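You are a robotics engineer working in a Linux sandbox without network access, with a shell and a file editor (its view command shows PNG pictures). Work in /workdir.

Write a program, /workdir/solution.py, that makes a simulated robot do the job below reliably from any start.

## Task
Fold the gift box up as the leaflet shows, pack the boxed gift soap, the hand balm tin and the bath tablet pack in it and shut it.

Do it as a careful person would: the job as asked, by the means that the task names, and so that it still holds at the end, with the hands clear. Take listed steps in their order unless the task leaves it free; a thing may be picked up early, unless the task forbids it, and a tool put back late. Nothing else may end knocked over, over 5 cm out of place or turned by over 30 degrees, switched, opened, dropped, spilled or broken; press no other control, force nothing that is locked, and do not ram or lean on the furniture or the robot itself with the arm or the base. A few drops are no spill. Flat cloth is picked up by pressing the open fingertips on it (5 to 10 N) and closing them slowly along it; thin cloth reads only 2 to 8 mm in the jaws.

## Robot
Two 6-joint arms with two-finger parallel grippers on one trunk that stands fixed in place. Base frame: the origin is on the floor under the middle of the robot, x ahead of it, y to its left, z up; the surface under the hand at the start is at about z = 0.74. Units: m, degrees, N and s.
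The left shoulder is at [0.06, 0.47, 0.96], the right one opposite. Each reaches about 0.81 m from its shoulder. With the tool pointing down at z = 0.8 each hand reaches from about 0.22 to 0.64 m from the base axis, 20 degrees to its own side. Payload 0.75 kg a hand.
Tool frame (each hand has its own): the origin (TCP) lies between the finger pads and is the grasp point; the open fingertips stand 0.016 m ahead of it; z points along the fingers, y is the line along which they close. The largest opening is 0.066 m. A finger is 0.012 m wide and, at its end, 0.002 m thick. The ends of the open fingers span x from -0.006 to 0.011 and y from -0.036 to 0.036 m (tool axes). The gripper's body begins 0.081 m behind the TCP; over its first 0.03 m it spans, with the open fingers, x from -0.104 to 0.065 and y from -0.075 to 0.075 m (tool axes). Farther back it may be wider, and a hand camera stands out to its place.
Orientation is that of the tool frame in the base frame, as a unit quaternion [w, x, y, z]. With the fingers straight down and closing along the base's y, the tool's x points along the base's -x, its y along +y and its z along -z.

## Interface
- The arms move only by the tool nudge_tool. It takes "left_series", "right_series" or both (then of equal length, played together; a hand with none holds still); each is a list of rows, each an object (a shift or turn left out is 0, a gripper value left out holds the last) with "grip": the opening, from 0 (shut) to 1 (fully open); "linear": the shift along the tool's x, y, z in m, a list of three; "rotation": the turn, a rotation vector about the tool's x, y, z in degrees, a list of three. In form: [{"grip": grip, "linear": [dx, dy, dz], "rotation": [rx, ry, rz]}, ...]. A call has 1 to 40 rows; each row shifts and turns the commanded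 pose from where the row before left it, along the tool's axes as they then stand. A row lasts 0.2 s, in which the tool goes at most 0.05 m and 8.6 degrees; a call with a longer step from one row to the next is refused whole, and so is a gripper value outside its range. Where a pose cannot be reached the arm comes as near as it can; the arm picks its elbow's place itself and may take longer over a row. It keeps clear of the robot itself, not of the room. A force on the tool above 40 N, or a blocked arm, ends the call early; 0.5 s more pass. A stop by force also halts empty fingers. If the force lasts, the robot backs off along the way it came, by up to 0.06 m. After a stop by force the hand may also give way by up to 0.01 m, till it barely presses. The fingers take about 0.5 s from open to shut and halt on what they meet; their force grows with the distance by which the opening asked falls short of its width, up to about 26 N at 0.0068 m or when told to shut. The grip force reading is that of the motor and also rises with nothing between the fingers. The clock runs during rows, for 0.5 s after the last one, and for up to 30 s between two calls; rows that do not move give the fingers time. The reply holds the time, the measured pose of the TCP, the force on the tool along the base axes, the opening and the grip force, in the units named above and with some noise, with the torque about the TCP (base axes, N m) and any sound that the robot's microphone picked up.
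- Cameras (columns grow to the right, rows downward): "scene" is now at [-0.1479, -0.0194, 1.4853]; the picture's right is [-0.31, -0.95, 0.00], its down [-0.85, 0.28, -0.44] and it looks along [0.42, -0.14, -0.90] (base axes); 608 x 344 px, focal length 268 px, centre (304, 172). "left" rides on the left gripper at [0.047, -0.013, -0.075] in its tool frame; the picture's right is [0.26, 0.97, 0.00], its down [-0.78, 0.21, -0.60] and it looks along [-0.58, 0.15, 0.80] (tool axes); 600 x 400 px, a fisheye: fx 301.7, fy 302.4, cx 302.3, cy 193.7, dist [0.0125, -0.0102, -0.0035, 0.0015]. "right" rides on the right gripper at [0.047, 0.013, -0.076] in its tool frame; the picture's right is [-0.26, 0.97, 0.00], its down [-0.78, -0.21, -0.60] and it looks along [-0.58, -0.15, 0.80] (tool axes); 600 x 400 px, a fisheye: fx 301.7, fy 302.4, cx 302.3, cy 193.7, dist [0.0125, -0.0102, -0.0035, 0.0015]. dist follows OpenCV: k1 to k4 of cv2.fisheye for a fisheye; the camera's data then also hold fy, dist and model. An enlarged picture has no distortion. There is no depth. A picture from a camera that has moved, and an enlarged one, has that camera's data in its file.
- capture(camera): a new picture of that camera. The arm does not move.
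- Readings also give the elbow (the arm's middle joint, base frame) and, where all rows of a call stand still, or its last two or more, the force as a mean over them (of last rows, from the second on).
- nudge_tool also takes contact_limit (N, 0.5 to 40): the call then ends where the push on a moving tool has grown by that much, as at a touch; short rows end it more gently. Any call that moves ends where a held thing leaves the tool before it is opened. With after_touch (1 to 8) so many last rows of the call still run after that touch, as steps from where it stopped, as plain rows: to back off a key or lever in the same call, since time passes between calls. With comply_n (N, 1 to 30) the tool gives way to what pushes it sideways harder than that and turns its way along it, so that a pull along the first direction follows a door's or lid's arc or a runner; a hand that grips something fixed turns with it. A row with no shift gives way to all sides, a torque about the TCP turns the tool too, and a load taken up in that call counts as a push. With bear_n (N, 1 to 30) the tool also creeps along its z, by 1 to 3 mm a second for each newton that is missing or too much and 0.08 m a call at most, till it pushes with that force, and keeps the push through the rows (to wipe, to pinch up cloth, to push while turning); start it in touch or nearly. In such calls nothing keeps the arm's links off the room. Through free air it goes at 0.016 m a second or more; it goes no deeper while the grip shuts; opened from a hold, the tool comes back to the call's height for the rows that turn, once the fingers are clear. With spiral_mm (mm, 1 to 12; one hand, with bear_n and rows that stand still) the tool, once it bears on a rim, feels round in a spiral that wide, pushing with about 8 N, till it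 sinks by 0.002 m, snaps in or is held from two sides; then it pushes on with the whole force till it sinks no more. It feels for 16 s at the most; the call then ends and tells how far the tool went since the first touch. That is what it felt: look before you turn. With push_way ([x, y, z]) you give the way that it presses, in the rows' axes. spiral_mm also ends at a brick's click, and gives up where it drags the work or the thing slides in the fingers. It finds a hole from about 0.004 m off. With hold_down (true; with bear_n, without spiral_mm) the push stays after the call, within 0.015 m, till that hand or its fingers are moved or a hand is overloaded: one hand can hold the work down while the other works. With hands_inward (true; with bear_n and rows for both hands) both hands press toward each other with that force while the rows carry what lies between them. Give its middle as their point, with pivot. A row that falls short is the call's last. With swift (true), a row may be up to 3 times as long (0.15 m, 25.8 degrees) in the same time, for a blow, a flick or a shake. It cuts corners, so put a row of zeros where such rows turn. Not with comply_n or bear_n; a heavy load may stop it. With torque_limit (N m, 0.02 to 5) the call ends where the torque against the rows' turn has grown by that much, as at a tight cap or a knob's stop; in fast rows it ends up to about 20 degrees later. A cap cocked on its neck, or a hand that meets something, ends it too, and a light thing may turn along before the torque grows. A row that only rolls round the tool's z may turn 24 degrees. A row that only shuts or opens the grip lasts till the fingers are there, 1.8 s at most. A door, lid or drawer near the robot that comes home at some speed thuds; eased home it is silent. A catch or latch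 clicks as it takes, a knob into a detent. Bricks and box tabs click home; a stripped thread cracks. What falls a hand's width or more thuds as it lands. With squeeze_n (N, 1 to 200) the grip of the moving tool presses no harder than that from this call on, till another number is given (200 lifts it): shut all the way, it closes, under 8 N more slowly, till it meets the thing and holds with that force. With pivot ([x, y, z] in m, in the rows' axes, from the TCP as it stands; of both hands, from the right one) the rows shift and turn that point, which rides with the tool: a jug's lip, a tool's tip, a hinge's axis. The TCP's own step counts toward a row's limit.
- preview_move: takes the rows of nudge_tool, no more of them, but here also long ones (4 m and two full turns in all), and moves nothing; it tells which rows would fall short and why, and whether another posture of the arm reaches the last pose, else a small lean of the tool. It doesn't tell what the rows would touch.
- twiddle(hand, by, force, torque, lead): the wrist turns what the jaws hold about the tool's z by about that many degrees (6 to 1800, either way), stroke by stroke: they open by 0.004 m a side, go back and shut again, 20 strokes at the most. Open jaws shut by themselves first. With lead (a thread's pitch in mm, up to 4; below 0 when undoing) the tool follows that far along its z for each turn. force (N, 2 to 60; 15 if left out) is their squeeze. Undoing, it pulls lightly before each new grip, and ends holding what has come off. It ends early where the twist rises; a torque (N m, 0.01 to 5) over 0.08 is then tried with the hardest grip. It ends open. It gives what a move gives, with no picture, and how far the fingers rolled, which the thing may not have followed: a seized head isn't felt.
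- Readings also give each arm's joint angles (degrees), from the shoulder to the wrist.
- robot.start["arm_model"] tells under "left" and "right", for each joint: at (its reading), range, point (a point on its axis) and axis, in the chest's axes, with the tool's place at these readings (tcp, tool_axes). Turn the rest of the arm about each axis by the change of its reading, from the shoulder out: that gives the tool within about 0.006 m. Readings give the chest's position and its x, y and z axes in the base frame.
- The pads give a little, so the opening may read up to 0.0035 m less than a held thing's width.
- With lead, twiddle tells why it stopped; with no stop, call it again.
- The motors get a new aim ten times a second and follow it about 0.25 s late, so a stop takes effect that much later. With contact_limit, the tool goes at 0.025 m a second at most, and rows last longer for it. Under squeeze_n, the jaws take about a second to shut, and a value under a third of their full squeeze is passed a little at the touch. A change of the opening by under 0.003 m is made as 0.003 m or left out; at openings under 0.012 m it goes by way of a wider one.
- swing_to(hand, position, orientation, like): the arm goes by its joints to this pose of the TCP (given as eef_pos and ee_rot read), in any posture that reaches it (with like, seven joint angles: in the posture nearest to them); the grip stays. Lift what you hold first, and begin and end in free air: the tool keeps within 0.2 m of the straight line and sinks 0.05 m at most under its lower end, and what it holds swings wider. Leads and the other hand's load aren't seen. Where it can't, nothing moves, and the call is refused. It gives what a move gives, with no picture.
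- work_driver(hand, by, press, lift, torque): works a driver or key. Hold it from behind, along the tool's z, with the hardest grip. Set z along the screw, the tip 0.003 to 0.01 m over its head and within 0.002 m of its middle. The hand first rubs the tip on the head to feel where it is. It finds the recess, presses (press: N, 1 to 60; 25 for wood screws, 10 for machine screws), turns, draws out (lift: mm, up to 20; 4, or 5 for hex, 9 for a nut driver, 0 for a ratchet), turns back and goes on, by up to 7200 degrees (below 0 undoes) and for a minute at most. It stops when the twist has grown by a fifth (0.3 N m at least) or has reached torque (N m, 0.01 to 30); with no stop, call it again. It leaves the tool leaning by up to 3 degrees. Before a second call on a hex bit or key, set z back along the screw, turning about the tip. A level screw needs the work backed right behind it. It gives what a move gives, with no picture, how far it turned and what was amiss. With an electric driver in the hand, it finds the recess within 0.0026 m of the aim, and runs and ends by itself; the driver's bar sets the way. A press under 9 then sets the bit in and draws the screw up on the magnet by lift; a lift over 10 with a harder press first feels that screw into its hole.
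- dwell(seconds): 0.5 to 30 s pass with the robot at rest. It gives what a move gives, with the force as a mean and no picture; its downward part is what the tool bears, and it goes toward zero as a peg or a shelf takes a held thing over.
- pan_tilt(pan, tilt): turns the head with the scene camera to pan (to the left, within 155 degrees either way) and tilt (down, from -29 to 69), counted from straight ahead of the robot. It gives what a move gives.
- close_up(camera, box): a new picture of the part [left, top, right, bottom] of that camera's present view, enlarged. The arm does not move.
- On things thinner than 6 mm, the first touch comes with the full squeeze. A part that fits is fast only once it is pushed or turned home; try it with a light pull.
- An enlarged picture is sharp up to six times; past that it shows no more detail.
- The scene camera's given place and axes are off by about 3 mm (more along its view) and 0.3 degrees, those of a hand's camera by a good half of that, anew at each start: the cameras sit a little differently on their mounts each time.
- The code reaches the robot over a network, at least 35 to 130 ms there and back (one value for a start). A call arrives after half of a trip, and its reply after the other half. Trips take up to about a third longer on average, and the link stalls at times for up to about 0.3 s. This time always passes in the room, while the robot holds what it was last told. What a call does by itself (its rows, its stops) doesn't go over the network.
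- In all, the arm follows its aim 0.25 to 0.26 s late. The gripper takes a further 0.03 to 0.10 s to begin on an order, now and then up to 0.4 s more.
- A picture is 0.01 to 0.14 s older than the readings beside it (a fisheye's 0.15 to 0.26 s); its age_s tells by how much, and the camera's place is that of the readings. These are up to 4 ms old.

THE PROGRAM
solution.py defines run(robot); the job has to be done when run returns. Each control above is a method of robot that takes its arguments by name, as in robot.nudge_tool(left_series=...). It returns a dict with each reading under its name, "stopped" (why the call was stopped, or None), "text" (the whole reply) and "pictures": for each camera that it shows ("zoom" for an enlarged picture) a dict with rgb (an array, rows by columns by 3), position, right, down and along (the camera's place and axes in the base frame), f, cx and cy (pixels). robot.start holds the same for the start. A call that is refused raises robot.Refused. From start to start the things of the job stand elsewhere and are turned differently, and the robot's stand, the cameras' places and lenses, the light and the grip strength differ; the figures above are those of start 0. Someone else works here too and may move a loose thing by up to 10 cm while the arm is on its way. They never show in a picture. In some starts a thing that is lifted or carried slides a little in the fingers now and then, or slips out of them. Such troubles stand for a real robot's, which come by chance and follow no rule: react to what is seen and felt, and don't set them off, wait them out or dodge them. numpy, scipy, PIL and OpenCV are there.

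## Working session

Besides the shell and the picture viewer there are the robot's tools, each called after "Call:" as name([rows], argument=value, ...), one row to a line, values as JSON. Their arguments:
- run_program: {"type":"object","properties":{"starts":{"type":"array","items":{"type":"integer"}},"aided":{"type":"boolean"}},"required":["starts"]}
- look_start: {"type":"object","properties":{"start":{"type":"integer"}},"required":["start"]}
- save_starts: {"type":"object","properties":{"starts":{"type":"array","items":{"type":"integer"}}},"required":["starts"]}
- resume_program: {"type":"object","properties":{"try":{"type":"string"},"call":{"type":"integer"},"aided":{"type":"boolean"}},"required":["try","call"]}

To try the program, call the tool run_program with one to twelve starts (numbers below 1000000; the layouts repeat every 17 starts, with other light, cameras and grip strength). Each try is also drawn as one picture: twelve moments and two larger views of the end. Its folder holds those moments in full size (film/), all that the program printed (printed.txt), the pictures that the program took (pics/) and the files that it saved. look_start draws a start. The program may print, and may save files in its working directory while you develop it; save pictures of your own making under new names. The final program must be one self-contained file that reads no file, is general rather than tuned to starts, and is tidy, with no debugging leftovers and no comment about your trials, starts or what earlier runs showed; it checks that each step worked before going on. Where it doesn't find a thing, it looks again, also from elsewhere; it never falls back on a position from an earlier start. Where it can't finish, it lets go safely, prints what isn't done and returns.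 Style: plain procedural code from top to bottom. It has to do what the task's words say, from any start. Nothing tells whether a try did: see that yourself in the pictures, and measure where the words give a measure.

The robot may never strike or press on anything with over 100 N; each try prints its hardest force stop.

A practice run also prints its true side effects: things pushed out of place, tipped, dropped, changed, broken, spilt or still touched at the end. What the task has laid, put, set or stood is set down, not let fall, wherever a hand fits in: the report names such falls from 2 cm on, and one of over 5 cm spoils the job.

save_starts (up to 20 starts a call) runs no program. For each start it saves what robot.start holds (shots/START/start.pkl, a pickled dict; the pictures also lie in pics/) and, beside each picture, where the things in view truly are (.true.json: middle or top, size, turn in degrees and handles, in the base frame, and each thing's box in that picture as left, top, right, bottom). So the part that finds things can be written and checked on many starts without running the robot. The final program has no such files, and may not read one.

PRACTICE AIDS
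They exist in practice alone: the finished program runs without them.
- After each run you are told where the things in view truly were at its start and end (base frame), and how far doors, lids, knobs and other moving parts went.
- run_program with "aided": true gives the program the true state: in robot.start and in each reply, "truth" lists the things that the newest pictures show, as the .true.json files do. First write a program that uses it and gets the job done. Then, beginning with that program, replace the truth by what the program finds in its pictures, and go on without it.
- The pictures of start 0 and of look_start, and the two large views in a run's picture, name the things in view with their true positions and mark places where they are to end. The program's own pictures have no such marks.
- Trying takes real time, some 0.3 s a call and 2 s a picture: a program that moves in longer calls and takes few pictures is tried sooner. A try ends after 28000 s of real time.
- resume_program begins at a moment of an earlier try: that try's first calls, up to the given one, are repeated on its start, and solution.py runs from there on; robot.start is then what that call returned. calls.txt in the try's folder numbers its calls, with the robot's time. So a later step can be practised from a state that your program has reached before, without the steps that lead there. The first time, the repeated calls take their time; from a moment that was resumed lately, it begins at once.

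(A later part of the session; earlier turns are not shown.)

View /workdir/tmp/a.png

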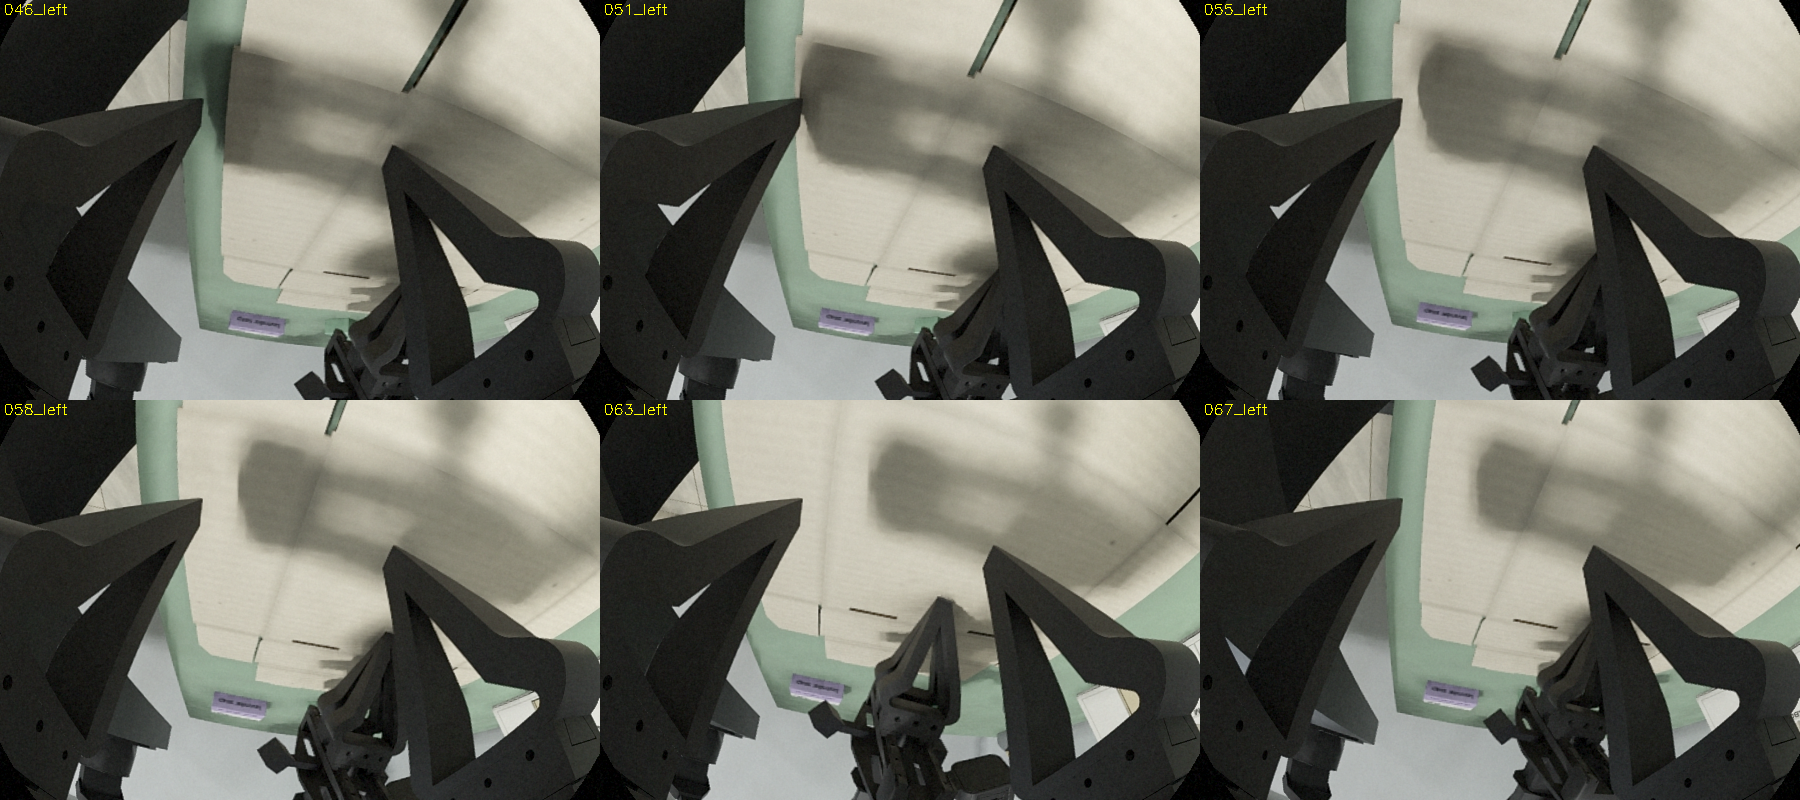

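```bash
cd /workdir && ls -la . dev runs && cat mk && cat dev/kin.py dev/motion.py
```

```text
.:
total 72
drwxr-xr-x  9 agent agent  4096 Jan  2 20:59 .
drwxr-xr-x 22 root  root   4096 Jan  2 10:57 ..
drwxr-xr-x  2 agent agent  4096 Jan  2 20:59 __pycache__
drwxr-xr-x  2 agent agent  4096 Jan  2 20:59 dev
-rwxr-xr-x  1 agent agent   654 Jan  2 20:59 mk
drwxr-xr-x  2 agent agent  4096 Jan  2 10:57 pics
drwxr-xr-x 17 agent agent  4096 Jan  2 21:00 runs
drwxr-xr-x 19 agent agent  4096 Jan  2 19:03 shots
-rw-r--r--  1 agent agent 29478 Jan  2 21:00 solution.py
drwxr-xr-x  3 agent agent  4096 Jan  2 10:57 start0
drwxr-xr-x  2 agent agent  4096 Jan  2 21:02 tmp

dev:
total 72
drwxr-xr-x 2 agent agent 4096 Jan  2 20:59 .
drwxr-xr-x 9 agent agent 4096 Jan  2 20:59 ..
-rw-r--r-- 1 agent agent 1173 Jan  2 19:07 base0.py
-rw-r--r-- 1 agent agent 2616 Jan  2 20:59 dbg.py
-rw-r--r-- 1 agent agent 1959 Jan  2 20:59 dry.py
-rw-r--r-- 1 agent agent  199 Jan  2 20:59 e1.py
-rw-r--r-- 1 agent agent  953 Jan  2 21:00 e2.py
-rw-r--r-- 1 agent agent 3383 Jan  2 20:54 kin.py
-rw-r--r-- 1 agent agent  598 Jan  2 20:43 kin0.py
-rw-r--r-- 1 agent agent 4113 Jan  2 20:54 model.py
-rw-r--r-- 1 agent agent 5046 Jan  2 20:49 motion.py
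-rw-r--r-- 1 agent agent 1632 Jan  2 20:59 setup.py
-rw-r--r-- 1 agent agent 1081 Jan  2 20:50 show.py
-rw-r--r-- 1 agent agent 8544 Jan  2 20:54 vision.py

runs:
total 68
drwxr-xr-x 17 agent agent 4096 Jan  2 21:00 .
drwxr-xr-x  9 agent agent 4096 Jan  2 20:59 ..
drwxr-xr-x  3 agent agent 4096 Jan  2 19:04 002_start1
drwxr-xr-x  4 agent agent 4096 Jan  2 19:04 003_start0
drwxr-xr-x  4 agent agent 4096 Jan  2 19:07 004_start0
drwxr-xr-x  4 agent agent 4096 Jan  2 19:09 005_start0
drwxr-xr-x  4 agent agent 4096 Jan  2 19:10 006_start4
drwxr-xr-x  4 agent agent 4096 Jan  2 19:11 007_start1
drwxr-xr-x  4 agent agent 4096 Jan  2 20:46 008_start0
drwxr-xr-x  4 agent agent 4096 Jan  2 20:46 008_start3
drwxr-xr-x  4 agent agent 4096 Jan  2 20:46 008_start8
drwxr-xr-x  4 agent agent 4096 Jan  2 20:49 009_start0
drwxr-xr-x  4 agent agent 4096 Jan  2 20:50 010_start0
drwxr-xr-x  4 agent agent 4096 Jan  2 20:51 011_start0
drwxr-xr-x  4 agent agent 4096 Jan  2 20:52 012_start9
drwxr-xr-x  4 agent agent 4096 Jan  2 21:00 013_start9
drwxr-xr-x  4 agent agent 4096 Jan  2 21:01 014_start9
#!/bin/bash
# mk EXP [RUN STATE]
cd /workdir; cat dev/kin.py dev/motion.py dev/model.py dev/vision.py dev/setup.py $(ls dev/track.py dev/folds.py 2>/dev/null) dev/dbg.py dev/$1.py > solution.py
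if [ -n "$2" ]; then python3 - $2 $3 <<'P'
import sys,base64,pickle
b=open('runs/%s/state_%s.pkl'%tuple(sys.argv[1:3]),'rb').read()
open('solution.py','a').write('\nSTATE=%r\n'%base64.b64encode(b))
t=pickle.loads(b)[-1]
c=[l.split() for l in open('runs/%s/calls.txt'%sys.argv[1]) if l[0].isdigit()]
print('resume',sys.argv[1],'call',[l[0] for l in c if abs(float(l[1])-t)<.06],t)
P
python3 dev/dry.py 2>&1 | tail -4; else python3 -m py_compile solution.py; fi
import cv2
import numpy as np
from scipy.spatial.transform import Rotation

# ---------------------------------------------------------------- kinematics
HANDS = ('left', 'right')
MIRROR = {'left': -1.0, 'right': 1.0}
UPPER_ARM, FOREARM, WRIST_TO_TCP, TCP_TO_TIP = np.hypot(0.3, 0.05955), 0.3, 0.2, 0.016
ELBOW_SET = np.degrees(np.arctan2(0.05955, 0.3))
LOW = np.array([-175., -104., 2., -175., -105., -175.])
HIGH = np.array([175., 70., 178., 175., 126., 175.])
FLANGE = np.array([[0., 0., 1.], [0., 1., 0.], [-1., 0., 0.]])
EX, EY, EZ = np.eye(3)


def unit(v):
    v = np.asarray(v, float)
    return v / np.linalg.norm(v)


def turn(axis, degrees):
    x, y, z = unit(axis)
    k = np.array([[0, -z, y], [z, 0, -x], [-y, x, 0]])
    a = np.radians(degrees)
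    return np.eye(3) + np.sin(a) * k + (1 - np.cos(a)) * k @ k


def rx(degrees):
    c, s = np.cos(np.radians(degrees)), np.sin(np.radians(degrees))
    return np.array([[1, 0, 0], [0, c, -s], [0, s, c]])


def ry(degrees):
    c, s = np.cos(np.radians(degrees)), np.sin(np.radians(degrees))
    return np.array([[c, 0, s], [0, 1, 0], [-s, 0, c]])


def rz(degrees):
    c, s = np.cos(np.radians(degrees)), np.sin(np.radians(degrees))
    return np.array([[c, -s, 0], [s, c, 0], [0, 0, 1]])


def shoulder(hand):
    return np.array([0.06, -0.47 * MIRROR[hand], 0.96])


def links(hand, q):
    """Elbow, wrist, fingertip and tool axes for six joint angles."""
    m = MIRROR[hand]
    base = rz(m * q[0])
    elbow = shoulder(hand) + UPPER_ARM * base @ ry(q[1] + ELBOW_SET)[:, 2]
    fore = base @ ry(q[1] + q[2] - 90)
    wrist = elbow + FOREARM * fore[:, 0]
    axes = fore @ rx(m * q[3]) @ ry(q[4]) @ rx(m * q[5]) @ FLANGE
    return elbow, wrist, wrist + (WRIST_TO_TCP + TCP_TO_TIP) * axes[:, 2], axes


def forward(hand, q):
    return links(hand, q)[2:]


def inverse(hand, tip, axes):
    """Joint angles (elbow up, wrist bent down) for a fingertip pose, or None beyond the arm's length."""
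    m = MIRROR[hand]
    d = tip - (WRIST_TO_TCP + TCP_TO_TIP) * axes[:, 2] - shoulder(hand)
    span = np.linalg.norm(d)
    if not 0.08 < span < UPPER_ARM + FOREARM:
        return None
    azimuth = np.degrees(np.arctan2(d[1], d[0]))
    slope = np.degrees(np.arcsin(d[2] / span))
    at_shoulder = np.degrees(np.arccos((UPPER_ARM ** 2 + span ** 2 - FOREARM ** 2) / (2 * UPPER_ARM * span)))
    at_wrist = np.degrees(np.arccos((FOREARM ** 2 + span ** 2 - UPPER_ARM ** 2) / (2 * FOREARM * span)))
    q1 = 90 - slope - at_shoulder - ELBOW_SET
    pitch = at_wrist - slope
    w = (rz(azimuth) @ ry(pitch)).T @ axes @ FLANGE.T
    q4 = np.degrees(np.arccos(np.clip(w[0, 0], -1, 1)))
    q3 = np.degrees(np.arctan2(w[1, 0], -w[2, 0]))
    q5 = np.degrees(np.arctan2(w[0, 1], w[0, 2]))
    return np.array([m * azimuth, q1, pitch + 90 - q1, m * q3, q4, m * q5])


def to_quat(axes):
    x, y, z, w = Rotation.from_matrix(axes).as_quat()
    return [float(w), float(x), float(y), float(z)]


def from_quat(q):
    return Rotation.from_quat([q[1], q[2], q[3], q[0]]).as_matrix()


def rotvec(axes):
    return np.degrees(Rotation.from_matrix(axes).as_rotvec())


def from_rotvec(degrees):
    return Rotation.from_rotvec(np.radians(degrees)).as_matrix()


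def read_joints(hand, reply):
    axes = from_quat(reply[hand + '_ee_rot'])
    return inverse(hand, np.array(reply[hand + '_eef_pos']) + TCP_TO_TIP * axes[:, 2], axes)


# ---------------------------------------------------------------- moving the arms
FRICTION = np.array([0.29, 0.62, 0.50, 0.15, 0.15, 0.33])    # degrees by which a moving joint trails
ROW_SHIFT, ROW_TURN = 0.048, 8.3
TABLE = 0.74
ARM = {hand: {'offset': np.zeros(6), 'drag': np.zeros(6), 'trim': np.zeros(6), 'grip': 1.0} for hand in HANDS}
LAST = {}


class Trouble(Exception):
    pass


def sag(hand, q):
    """Degrees by which gravity pulls each joint past its command."""
    elbow, wrist, _, axes = links(hand, q)
    m = MIRROR[hand]
    out = rz(m * q[0])[:, 0]
    fore = rz(m * q[0]) @ ry(q[1] + q[2] - 90)
    a, b, c = (elbow - shoulder(hand)) @ out, (wrist - elbow) @ out, 0.1 * axes[:, 2] @ out
    g = np.cross(0.1 * axes[:, 2], -EZ)
    return np.array([0, 2.2 * a + 1.3 * b + 1.35 * c + 0.24, 1.03 * b + 0.57 * c + 0.33,
                     8.3 * m * g @ fore[:, 0], 3.7 * g @ (fore @ rx(m * q[3]))[:, 1], 0])


def note(reply):
    LAST.clear()
    LAST.update(reply)
    for hand in HANDS:
        ARM[hand]['q'] = read_joints(hand, reply)
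    return reply


def where(hand):
    """True fingertip and tool axes."""
    return forward(hand, ARM[hand]['q'] + ARM[hand]['offset'])


def goal(hand):
    """The true pose that the hand was last sent to."""
    return forward(hand, ARM[hand]['aim'] + ARM[hand]['offset'])


def joints_for(hand, tip, axes):
    q = inverse(hand, tip, axes)
    if q is None or np.any(q < LOW + 2) or np.any(q > HIGH - 2):
        raise Trouble('the %s hand cannot reach %s' % (hand, np.round(tip, 3)))
    return q - ARM[hand]['offset']


def swing(robot, hand, tip, axes):
    arm = ARM[hand]
    q = joints_for(hand, tip, axes)
    arm['drag'] = np.sign(q - arm['q'])
    arm['aim'], arm['trim'] = q, np.zeros(6)
    command = q - sag(hand, q) + FRICTION * arm['drag']
    tip, axes = arm['command'] = forward(hand, command)
    note(robot.swing_to(hand=hand, position=(tip - TCP_TO_TIP * axes[:, 2]).tolist(), orientation=to_quat(axes),
                        like=np.insert(command, 2, 0.0).tolist()))


def rows_to(hand, tip, axes, count):
    """Rows that take the hand's command to this pose."""
    tip0, axes0 = ARM[hand]['command']
    shift = (tip - TCP_TO_TIP * axes[:, 2]) - (tip0 - TCP_TO_TIP * axes0[:, 2])
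    spin = rotvec(axes0.T @ axes)
    ARM[hand]['command'] = (tip, axes)
    return [{'linear': ((axes0 @ from_rotvec(spin * k / count)).T @ shift / count).tolist(),
             'rotation': (spin / count).tolist(), 'grip': ARM[hand]['grip']} for k in range(count)]


def play(robot, **paths):
    """Follow true poses (tip, axes[, grip]), one a row, leading each joint by its friction and sag."""
    series = {hand: [] for hand in paths}
    for k in range(max(len(path) for path in paths.values())):
        commands, count = {}, 1
        for hand, path in paths.items():
            arm, step = ARM[hand], path[min(k, len(path) - 1)]
            q = joints_for(hand, step[0], step[1])
            arm['drag'] = np.clip(arm['drag'] + (q - arm['aim']) / 0.1, -1, 1)
            arm['aim'] = q
            if len(step) > 2:
                arm['grip'] = float(step[2])
            tip, axes = commands[hand] = forward(hand, q - sag(hand, q) + FRICTION * arm['drag'] + arm['trim'])
            tip0, axes0 = arm['command']
            shift = np.linalg.norm(tip - tip0 - TCP_TO_TIP * (axes[:, 2] - axes0[:, 2]))
            count = max(count, int(np.ceil(max(shift / ROW_SHIFT, np.linalg.norm(rotvec(axes0.T @ axes)) / ROW_TURN))))
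        for hand in paths:
            series[hand] += rows_to(hand, *commands[hand], count)
    total = len(next(iter(series.values())))
    for first in range(0, total, 40):
        reply = note(robot.nudge_tool(**{hand + '_series': rows[first:first + 40] for hand, rows in series.items()}))
        if reply['stopped']:
            raise Trouble(reply['stopped'])


def line(start, end, step=0.03, spin=7.0):
    """Poses along the straight way between two poses."""
    way = rotvec(start[1].T @ end[1])
    count = max(1, int(np.ceil(max(np.linalg.norm(end[0] - start[0]) / step, np.linalg.norm(way) / spin))))
    return [(start[0] + (end[0] - start[0]) * k / count, start[1] @ from_rotvec(way * k / count)) + tuple(end[2:])
            for k in range(1, count + 1)]


def route(hand, poses, step=0.03, spin=7.0):
    path = [goal(hand)]
    for pose in poses:
        path += line(path[-1], pose, step, spin)
    return path[1:]


def move(robot, hand, *poses, step=0.03):
    play(robot, **{hand: route(hand, poses, step)})


def settle(robot, hand, within=0.001):
    """In free air, take out what is left between the hand and its goal."""
    arm = ARM[hand]
    for _ in range(3):
        if np.linalg.norm(where(hand)[0] - goal(hand)[0]) < within:
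            break
        miss = arm['aim'] - arm['q']
        arm['trim'] = np.clip(arm['trim'] + np.where(miss * arm['drag'] > 0, miss, 0), -0.4, 0.4)
        arm['drag'] = np.where(np.abs(miss) > 0.08, np.sign(miss), arm['drag'])
        play(robot, **{hand: [goal(hand)]})
```

```bash
cd /workdir && cat dev/model.py dev/vision.py
```

```text
# ---------------------------------------------------------------- the blank
# Box frame: origin under the middle of the floor, x to the right side, y to the lid. Sizes in mm, on the flat blank.
CARD = 3.0


def mirrored(points):
    return [(-x, y) for x, y in reversed(points)]


def both_halves(points):
    return points + mirrored(points)


def blank_panels():
    """name: (parent, hinge point, hinge axis, outline); a positive turn about the axis folds the panel up."""
    panels = {
        'floor': (None, (0, 0), (1, 0), both_halves([(86.5, -81.6), (86.5, 81.6)])),
        'front': ('floor', (0, -81.6), (-1, 0), both_halves([(87.5, -134.6), (87.5, -81.6)])),
        'top': ('front', (0, -134.6), (-1, 0), both_halves([(84, -141.3), (84, -134.6)])),
        'inner': ('top', (0, -141.3), (-1, 0), both_halves([(29, -192), (32, -195), (63, -195), (66, -192),
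                                                            (81, -192), (84, -141.3)])),
        'back': ('floor', (0, 81.6), (1, 0), both_halves([(86.5, 81.6), (86.5, 134.5)])),
        'lid': ('back', (0, 134.5), (1, 0), both_halves([(82.3, 134.5), (82.3, 288)])),
        'flap': ('lid', (0, 288), (1, 0), both_halves([(77.5, 288), (65.7, 333)]))}
    side = [(86.5, -78.5), (139.3, -78.5), (139.3, 78.5), (86.5, 78.5)]
    ear = [(90, 78.5), (137.6, 78.5), (137.6, 118), (128, 138.3), (90, 138.3)]
    wing = [(82.3, 141.5), (92, 143.5), (101.5, 149), (110, 158), (118.5, 172), (126.7, 190.5), (126.7, 264),
            (82.3, 281)]
    for name, s, flip in (('right', 1, list), ('left', -1, mirrored)):
        panels[name] = ('floor', (86.5 * s, 0), (0, -s), flip(side))
        panels[name + ' back ear'] = (name, (0, 78.2), (1, 0), flip(ear))
        panels[name + ' front ear'] = (name, (0, -78.2), (-1, 0), flip([(x, -y) for x, y in reversed(ear)]))
        panels[name + ' wing'] = ('lid', (82.1 * s, 0), (0, -s), flip(wing))
    return panels


PANELS = blank_panels()
BOX = {'x': 0.0, 'y': 0.0, 'yaw': 0.0, **{name: 0.0 for name in PANELS if name != 'floor'}}


def panel_frames(box):
    """name: (turn, shift) that take flat blank coordinates (mm, z from the card's middle) to the base frame (m)."""
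    frames = {'floor': (rz(box['yaw']) / 1000, np.array([box['x'], box['y'], TABLE + CARD / 2000]))}
    for name, (parent, point, axis, _) in PANELS.items():
        if parent:
            spin, shift = frames[parent]
            fold = rx(axis[0] * box[name]) if axis[0] else ry(axis[1] * box[name])
            point = np.array([*point, 0.0])
            frames[name] = (spin @ fold, shift + spin @ (point - fold @ point))
    return frames


def at(x, y, z):
    """A point given in mm in the box frame, in the base frame."""
    return np.array([BOX['x'], BOX['y'], TABLE]) + rz(BOX['yaw']) @ np.array([x, y, z]) / 1000


def in_box(point):
    return rz(-BOX['yaw']) @ (point - at(0, 0, 0)) * 1000


def blank_mask(scale, yaw, size):
    """The flat blank seen from above, in a square picture around the floor's middle."""
    mask = np.zeros((size, size), np.uint8)
    for _, _, _, outline in PANELS.values():
        points = np.array(outline) @ rz(yaw)[:2, :2].T / 1000 * scale + (size - 1) / 2
        cv2.fillPoly(mask, [np.round(points * 16).astype(np.int32)], 1, shift=4)
    return mask


def blank_rim():
    """Points along the flat blank's outer edge, with their outward directions."""
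    mask = cv2.morphologyEx(blank_mask(1000, 0, 801), cv2.MORPH_CLOSE, np.ones((7, 7), np.uint8))
    points, outward = [], []
    for _, _, _, outline in PANELS.values():
        for a, b in zip(np.array(outline, float), np.roll(np.array(outline, float), -1, 0)):
            count = int(np.linalg.norm(b - a) / 6)
            normal = unit([(b - a)[1], -(b - a)[0]])
            for k in range(count):
                point = a + (b - a) * (k + 0.5) / count
                if not any(mask[tuple(np.round(point + normal * d + 400).astype(int)[::-1])] for d in (3, 8)):
                    points.append([*point, CARD / 2])
                    outward.append([*normal, 0])
    return np.array(points), np.array(outward)


# ---------------------------------------------------------------- cameras
MOUNT = {camera: np.zeros(6) for camera in HANDS + ('scene',)}    # mm and degrees, in the camera's own axes


def make_view(picture, camera):
    u, _, vt = np.linalg.svd(np.c_[picture['right'], picture['down'], picture['along']])
    rgb = cv2.GaussianBlur(picture['rgb'].astype(np.float32), (0, 0), 0.8) + 4
    log = np.log(rgb)
    return dict(picture, camera=camera, axes=u @ vt, q=ARM[camera]['q'] if camera in HANDS else None,
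                light=log.mean(2), green=log[..., 1] - 0.6 * log[..., 0] - 0.4 * log[..., 2],
                warm=log[..., 0] - log[..., 2])


def look(robot, camera):
    if camera in HANDS:
        note(robot.dwell(seconds=0.5))
    return make_view(robot.capture(camera=camera)['pictures'][camera], camera)


def camera_pose(view, offset=None, mount=None):
    """Where the camera truly was."""
    camera, place, axes = view['camera'], view['position'], view['axes']
    mount = MOUNT[camera] if mount is None else mount
    place, axes = place + axes @ mount[:3] / 1000, axes @ rx(mount[3]) @ ry(mount[4]) @ rz(mount[5])
    if camera in HANDS:
        read_tip, read_axes = forward(camera, view['q'])
        tip, true_axes = forward(camera, view['q'] + (ARM[camera]['offset'] if offset is None else offset))
        error = true_axes @ read_axes.T
        place, axes = tip + error @ (place - read_tip), error @ axes
    return place, axes


def project(view, points, pose=None):
    place, axes = pose or camera_pose(view)
    d = (points - place) @ axes
    if view.get('model') == 'fisheye':
        r = np.hypot(d[..., 0], d[..., 1]) + 1e-9
        t = np.arctan2(r, d[..., 2])
        scale = t * np.polyval([*view['dist'][::-1], 1], np.minimum(t, 1.4) ** 2) / r
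    else:
        scale = 1 / np.maximum(d[..., 2], 1e-3)
    return np.stack([view['cx'] - 0.5 + view['f'] * d[..., 0] * scale,
                     view['cy'] - 0.5 + view.get('fy', view['f']) * d[..., 1] * scale], -1)


def sample(image, pixels):
    pixels = np.clip(pixels, -10, 5000).astype(np.float32)
    return cv2.remap(image, pixels[..., 0], pixels[..., 1], cv2.INTER_LINEAR, borderValue=float('nan'))


def zoom(robot, view, points, margin=6):
    """An enlarged scene picture that holds these points."""
    pixels = project(view, np.array(points))
    height, width = view['light'].shape
    low = np.clip(pixels.min(0) - margin, 0, [width - 20, height - 20])
    high = np.clip(pixels.max(0) + margin, low + 20, [width, height])
    reply = robot.close_up(camera='scene', box=[int(v) for v in (*low, *high)])
    return make_view(reply['pictures']['zoom'], 'scene')


GRID = 0.002
GRID_X, GRID_Y = np.meshgrid(np.arange(-0.1, 0.95, GRID), np.arange(-0.75, 0.95, GRID))


def from_above(view, height):
    """The view's light, green and warm maps laid on a level plane."""
    pixels = project(view, np.dstack([GRID_X, GRID_Y, np.full_like(GRID_X, height)]))
    return [sample(view[name], pixels) for name in ('light', 'green', 'warm')]


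def table_colour(light, green):
    """The table's typical lightness and greenness."""
    near = (GRID_X > 0.25) & (GRID_X < 0.6) & (np.abs(GRID_Y) < 0.5) & (light > np.log(45))
    table = near & (green > np.percentile(green[near], 25) + 0.06)
    return np.median(light[table]), np.median(green[table])


def find_blank(view):
    """Match the blank's outline, card within and table around; returns how well it fits (0 to 1)."""
    light, green, _ = from_above(view, TABLE + CARD / 1000)
    table_light, table_green = table_colour(light, green)
    seen = light > table_light - 0.8
    card = np.where(seen, np.clip((table_green - 0.09 - green) / 0.04, -1, 1), 0).astype(np.float32)[::2, ::2]
    best = (-1,)
    for yaw in range(-180, 180, 3):
        mask = blank_mask(0.5 / GRID, yaw, 181)
        kernel = np.ones((9, 9), np.uint8)
        inner, outer = mask - cv2.erode(mask, kernel), cv2.dilate(mask, kernel) - mask
        pattern = (0.3 * mask / mask.sum() + 0.2 * inner / inner.sum() - 0.5 * outer / outer.sum()).astype(np.float32)
        _, score, _, (i, j) = cv2.minMaxLoc(cv2.matchTemplate(card, pattern, cv2.TM_CCORR))
        best = max(best, (score, GRID_X[0, 2 * (i + 90)], GRID_Y[2 * (j + 90), 0], yaw))
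    BOX.update(x=best[1], y=best[2], yaw=float(best[3]))
    return best[0]


# ---------------------------------------------------------------- calibration on the flat blank
RIM, RIM_OUT = blank_rim()
OFFSET_SPREAD = np.array([1.0, 1.0, 1.2, 2.5, 2.5, 3.0])
MOUNT_SPREAD = {'left': np.repeat([1.5, 0.2], 3), 'right': np.repeat([1.5, 0.2], 3),
                'scene': np.array([3, 3, 6, 0.3, 0.3, 0.3])}


def rim_points(x, y, yaw, points):
    return points @ rz(yaw).T / 1000 + [x, y, TABLE + CARD / 2000]


def match_rim(view, place, reach):
    """For each rim point, the nearest card-to-table edge across it: (indices, pixels, directions)."""
    pose = camera_pose(view)
    pixels, ahead, beside = (project(view, rim_points(*place, RIM + d), pose)
                             for d in (0, RIM_OUT, np.cross(RIM_OUT, EZ)))
    along = (beside - pixels) / (np.linalg.norm(beside - pixels, axis=1, keepdims=True) + 1e-9)
    across = along[:, ::-1] * [1, -1]
    across *= np.sign(np.sum(across * (ahead - pixels), 1, keepdims=True))
    steps = np.arange(-reach - 4, reach + 4.1, 0.5)
    ray = pixels[:, None] + across[:, None] * steps[:, None]
    light, green = sample(view['light'], ray), sample(view['green'], ray)
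    with np.errstate(invalid='ignore'):
        rise = green[:, 16:] - green[:, :-16]
        good = (rise > 0.07) & (light[:, :-16] > np.log(60)) & (light[:, 16:] > np.log(35))
        good &= light[:, :-16] > light[:, 16:] - 0.05
    drop = np.exp(light[:, 6:-10]) - np.exp(light[:, 10:-6])
    score = np.where(good, rise if reach > 6 else drop, 0)
    peak = np.clip(score.argmax(1), 1, score.shape[1] - 2)
    rows = np.arange(len(peak))
    before, top, after = (score[rows, peak + d] for d in (-1, 0, 1))
    fine = np.clip((after - before) / np.maximum(2 * (2 * top - before - after), 1e-6), -0.5, 0.5)
    found = np.flatnonzero((top > 0) & (before > 0) & (after > 0))
    return found, (pixels + across * (steps[8:-8][peak] + 0.5 * fine)[:, None])[found], across[found]


def least_misfit(misfit, start, spread, centre, softness):
    """Robust Gauss-Newton fit of values that are known beforehand to within their spread of the centre."""
    x = np.array(start, float)
    for _ in range(3):
        r = misfit(x)
        slope = np.stack([(misfit(x + 1e-3 * spread * e) - r) / 1e-3 for e in np.eye(len(x))], 1)
        for _ in range(3):
            weight = 1 / (softness ** 2 + r ** 2)
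            normal = slope.T @ (slope * weight[:, None]) + np.eye(len(x))
            step = np.linalg.solve(normal, -slope.T @ (weight * r) - (x - centre) / spread)
            x, r = x + step * spread, r + slope @ step
    return x, r, np.sqrt(np.diag(np.linalg.inv(normal))) * spread


def calibrate(views, reaches):
    """Fit the blank's place, the joints' zero errors and the cameras' seats to the views; returns matches per view."""
    cameras = list(MOUNT)

    def unpack(x):
        return x[:3], {c: x[3 + 6 * i:9 + 6 * i] for i, c in enumerate(cameras)}, {'left': x[21:27], 'right': x[27:]}

    def misfit(x):
        place, mounts, offsets = unpack(x)
        parts = []
        for view, (found, pixels, across) in zip(views, matches):
            pose = camera_pose(view, offsets.get(view['camera']), mounts[view['camera']])
            parts.append(np.sum((project(view, rim_points(*place, RIM[found]), pose) - pixels) * across, 1))
        return np.concatenate(parts)

    spread = np.concatenate([[0.05, 0.05, 10], *(MOUNT_SPREAD[c] for c in cameras), OFFSET_SPREAD, OFFSET_SPREAD])
    for reach in reaches:
        place = [BOX['x'], BOX['y'], BOX['yaw']]
        matches = [match_rim(view, place, view.pop('reach', 4) if reach == 0 else reach) for view in views]
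        x = np.concatenate([place, *MOUNT.values(), *(ARM[hand]['offset'] for hand in HANDS)])
        x, r, _ = least_misfit(misfit, x, spread, np.r_[place, np.zeros(30)], max(2.0, reach / 3))
        place, mounts, offsets = unpack(x)
        BOX.update(x=place[0], y=place[1], yaw=place[2])
        MOUNT.update(mounts)
        for hand in HANDS:
            ARM[hand]['offset'] = offsets[hand]
    ends = np.cumsum([len(found) for found, _, _ in matches])[:-1]
    return [int(np.sum(np.abs(part) < 1.5)) for part in np.split(r, ends)], np.split(r, ends)
```

```bash
cd /workdir && cat dev/setup.py dev/dbg.py dev/dry.py dev/show.py dev/e1.py dev/e2.py
```

```text
# ---------------------------------------------------------------- getting ready
def posture(lean_x, lean_y, roll, yaw=0.0):
    """Tool axes: the wrist leans toward +x and +y by these degrees; at roll 0 the jaws close along y."""
    z = -unit([np.tan(np.radians(lean_x)), np.tan(np.radians(lean_y)), 1])
    y = unit(np.cross(z, rz(roll) @ -EX))
    return rz(yaw) @ np.c_[np.cross(y, z), y, z]


PARK = {hand: (np.array([0.29, -0.45 * MIRROR[hand], 0.98]), posture(0, 0, 0)) for hand in HANDS}


def survey(robot):
    for hand in HANDS:
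        swing(robot, hand, *PARK[hand])
    note(robot.pan_tilt(pan=8, tilt=52))
    scene = look(robot, 'scene')
    if find_blank(scene) < 0.4:
        raise Trouble('the flat gift box is not in sight')
    views = [zoom(robot, scene, rim_points(BOX['x'], BOX['y'], BOX['yaw'], RIM))]
    calibrate(views, [25, 12, 5, 3])
    y = BOX['y']
    stations = {'left': [(0.33, y + 0.15, 0.92, -10, 25, -100), (0.34, y - 0.02, 0.90, 0, 25, 0),
                         (0.35, y - 0.02, 0.92, 0, 0, 80), (0.33, y + 0.08, 0.87, 10, 10, -50)],
                'right': [(0.33, min(y - 0.12, 0.06), 0.92, -15, -30, 100), (0.33, min(y - 0.1, 0.03), 0.92, -10, -20, 10),
                          (0.33, min(y - 0.1, -0.02), 0.90, 0, -5, 60), (0.34, min(y - 0.04, 0.09), 0.88, -20, -35, 45)]}
    for hand in HANDS:
        for *tip, lean_x, lean_y, roll in stations[hand]:
            swing(robot, hand, np.array(tip), posture(lean_x, lean_y, roll))
            views.append(look(robot, hand))
        swing(robot, hand, *PARK[hand])
    return scene, views, calibrate(views, [40, 25, 12, 5, 3, 3])


import pickle
np.set_printoptions(precision=1, suppress=True, linewidth=220)
ANG = {}
SHORT = {'left side':'L','right side':'R','left front ear':'lf','right front ear':'rf','left back ear':'lb','right back ear':'rb','front wall':'F','wall top':'T','inner wall':'I','back wall':'B','lid':'D','lid flap':'P','left lid wing':'lw','right lid wing':'rw'}
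def truth():
    out=[]
    for t in LAST.get('truth',[]):
        n=t['name'][9:]
        if n in SHORT and 'now' in t:
            if abs(t['now']-ANG.get(n,0))>=.9: out.append('%s=%.0f'%(SHORT[n],t['now'])); ANG[n]=t['now']
        if t['name']=='gift box':
            b=(t['centre'],t['yaw'],t['tilt'])
            if b!=ANG.get('box'): out.append('box=%s %s %s'%b); ANG['box']=b
    return ' '.join(out)
B=at; inB=in_box
def tool(a,b,c): return posture(a,b,c,BOX['yaw'])
OUT=[]
def say(tag,*hands):
    s='%s t=%.0f '%(tag,LAST['time_s'])
    for h in hands:
        s+='%s%s e%s f%s o%.0f '%(h[0],inB(where(h)[0]),rz(-BOX['yaw'])@(where(h)[0]-goal(h)[0])*1000,(rz(-BOX['yaw'])@LAST[h+'_contact_force']).round(0),LAST[h+'_opening']*1000)
    s=' '.join(s.split()).replace('[ ','[')+' '+truth()
    OUT.append(s); open('out.txt','w').write('\n'.join(OUT)+'\n')
CAM={}
def snap(robot,x=0,y=0,z=30,size=130):
    if 'scene' not in CAM: CAM['scene']=robot.capture(camera='scene')['pictures']['scene']
    c=CAM['scene']; d=B(x,y,z)-c['position']; k=c['f']/(d@c['along'])
    u,v=c['cx']+k*d@c['right'],c['cy']+k*d@c['down']; w=size/1000*k
    robot.close_up(camera='scene',box=[int(u-w*1.5),int(v-w*.85),int(u+w*1.5),int(v+w*.85)])
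def log(*a):
    OUT.append(' '.join(str(x) for x in a)); open('out.txt','w').write('\n'.join(OUT)+'\n')
import base64
def save_state(name):
    cam={k:{a:b for a,b in v.items() if a not in('rgb','light','green','warm')} for k,v in CAM.items()}
    pickle.dump((ARM,BOX,MOUNT,cam,ANG,LAST['time_s']),open('state_%s.pkl'%name,'wb'))
def load_state(robot):
    a,b,m,c,g,t=pickle.loads(base64.b64decode(STATE))
    ARM.update(a);BOX.update(b);MOUNT.update(m);CAM.update(c);ANG.update(g)
    if 'left_eef_pos' in robot.start and not DRY: note(robot.start)
    elif not DRY: note(robot.dwell(seconds=.5))
    else: robot.load(ARM); note(robot.dwell(seconds=.5))
import os
DRY=bool(os.environ.get('DRY'))
_note=note
STD=('time_s','left_','right_','chest','head pan','left joints allow','right joints allow')
def note(reply):
    extra=[l for l in reply['text'].split('\n') if l and not l.startswith(STD)]
    if extra: OUT.append('  !! '+' | '.join(extra)[:600]); open('out.txt','w').write('\n'.join(OUT)+'\n')
    return _note(reply)
"""Runs solution.py against a stand-in that only integrates the rows (catches reach errors and typos)."""
import runpy,pickle,numpy as np,sys,os
os.environ['DRY']='1'
g=runpy.run_path('solution.py'); os.chdir('tmp')
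st=pickle.load(open('../shots/0/start.pkl','rb'))
class Fake:
    class Refused(Exception): pass
    def __init__(s): s.start=st; s.r=dict(st); s.n=0; s.pics=0
    def _set(s,h,p,R):
        q=g['inverse'](h,p+.016*R[:,2],R)
        if q is None: print('command out of reach',h,p); return
        s.__dict__['c'+h]=(p,R)
        q=q+g['sag'](h,q); q0=g['read_joints'](h,s.r); q=np.clip(q0,q-g['FRICTION'],q+g['FRICTION']); t,R=g['forward'](h,q)
        s.r[h+'_eef_pos']=(t-.016*R[:,2]).tolist(); s.r[h+'_ee_rot']=g['to_quat'](R)
    def load(s,A):
        for h in A:
            p,R=A[h]['command']; s._set(h,p-.016*R[:,2],R)
    def _ret(s,dt): s.r['time_s']+=dt; s.n+=1; return dict(s.r)
    def swing_to(s,hand,position,orientation,like=None):
        s._set(hand,np.array(position),g['from_quat'](orientation)); return s._ret(1.6)
    def nudge_tool(s,**k):
        for h in ('left','right'):
            rows=k.get(h+'_series')
            if rows:
                n=len(rows); assert n<=40
                for w in rows:
                    p,R=s.__dict__['c'+h]
                    assert np.linalg.norm(w.get('linear',0))<=.05 and np.linalg.norm(w.get('rotation',0))<=8.6
                    s._set(h,p+R@w.get('linear',[0,0,0]),R@g['from_rotvec'](w.get('rotation',[0,0,0])))
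                    if 'grip' in w: s.r[h+'_opening']=w['grip']*.066
        return s._ret(.2*n+.6)
    def capture(s,camera): s.pics+=1; return s._ret(.1)
    def close_up(s,camera,box): s.pics+=1; r=s._ret(.1); r['pictures']={'zoom':st['pictures']['scene']}; return r
    def pan_tilt(s,**k): return s._ret(1)
    def dwell(s,seconds): return s._ret(seconds)
f=Fake(); g['run'](f); print('dry ok: calls',f.n,'pictures',f.pics,'time',round(f.r['time_s']))
import sys,glob,cv2,numpy as np,os
d=sys.argv[1] if len(sys.argv)>1 and sys.argv[1].startswith('runs') else sorted(glob.glob('runs/*'),key=os.path.getmtime)[-1]
print(d)
if os.path.exists(d+'/out.txt'): print(open(d+'/out.txt').read())
fs=[f for f in sorted(glob.glob(d+'/pics/*.png')) if not os.path.basename(f).startswith('000') and 'scene' not in f]
sl=[a for a in sys.argv[1:] if ':' in a]
if sl: fs=eval('fs['+sl[0]+']')
if os.path.exists("tmp/a.png"): os.remove("tmp/a.png")
if fs:
    w=600 if len(fs)<=6 else 456
    ims=[]
    for f in fs:
        im=cv2.imread(f); im=cv2.resize(im,(w,int(im.shape[0]*w/im.shape[1])),interpolation=cv2.INTER_AREA)
        im=np.clip(255*(im/255.)**.75,0,255).astype('u1')
        cv2.putText(im,os.path.basename(f)[:-4],(3,14),0,.5,(0,255,255),1); ims.append(im)
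    H=max(i.shape[0] for i in ims); ims=[np.pad(i,((0,H-i.shape[0]),(0,0),(0,0))) for i in ims]
    n=min(len(ims),3 if len(fs)<=9 else 4)
    while len(ims)%n: ims.append(ims[0]*0)
    cv2.imwrite('tmp/a.png',np.vstack([np.hstack(ims[i:i+n]) for i in range(0,len(ims),n)]))
def run(robot):
    note(robot.start)
    scene,views,(n,r)=survey(robot)
    CAM['scene']=scene
    log(n,BOX['x'],BOX['y'],BOX['yaw'],[ARM[h]['offset'] for h in HANDS],MOUNT)
    save_state('cal')
def run(robot):
    load_state(robot)
    Rr=tool(-10,-35,0); Rl=tool(0,20,-90)
    swing(robot,'right',B(0,-40,80),Rr)
    swing(robot,'left',B(-110,50,80),Rl)
    move(robot,'right',(B(0,-40,12),Rr,0))
    move(robot,'right',(B(0,-40,-2),Rr),step=.005); say('hold','right')
    def pad(x,z,R): 
        y=R[:,1]*np.sign(R[:,1]@EX); return (B(x,50,z+2)+y*.033,R)
    move(robot,'left',pad(-147,10,Rl)); settle(robot,'left'); say('above','left')
    move(robot,'left',pad(-147,-1,Rl),step=.004); say('down','left'); robot.capture(camera='left')
    for x,z in [(-141,-1),(-138,-1),(-135,-1),(-134,3),(-133,7),(-131,12),(-126,17),(-120,22),(-110,30),(-95,38),(-85,40)]:
        move(robot,'left',pad(x,z,Rl),step=.004); say('x%d z%d'%(x,z),'left')
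        if z in (3,12,22,40): robot.capture(camera='left')
    move(robot,'left',pad(-135,45,Rl),step=.01); say('back','left')
    note(robot.dwell(seconds=3)); say('wait')
    robot.capture(camera='left')
```

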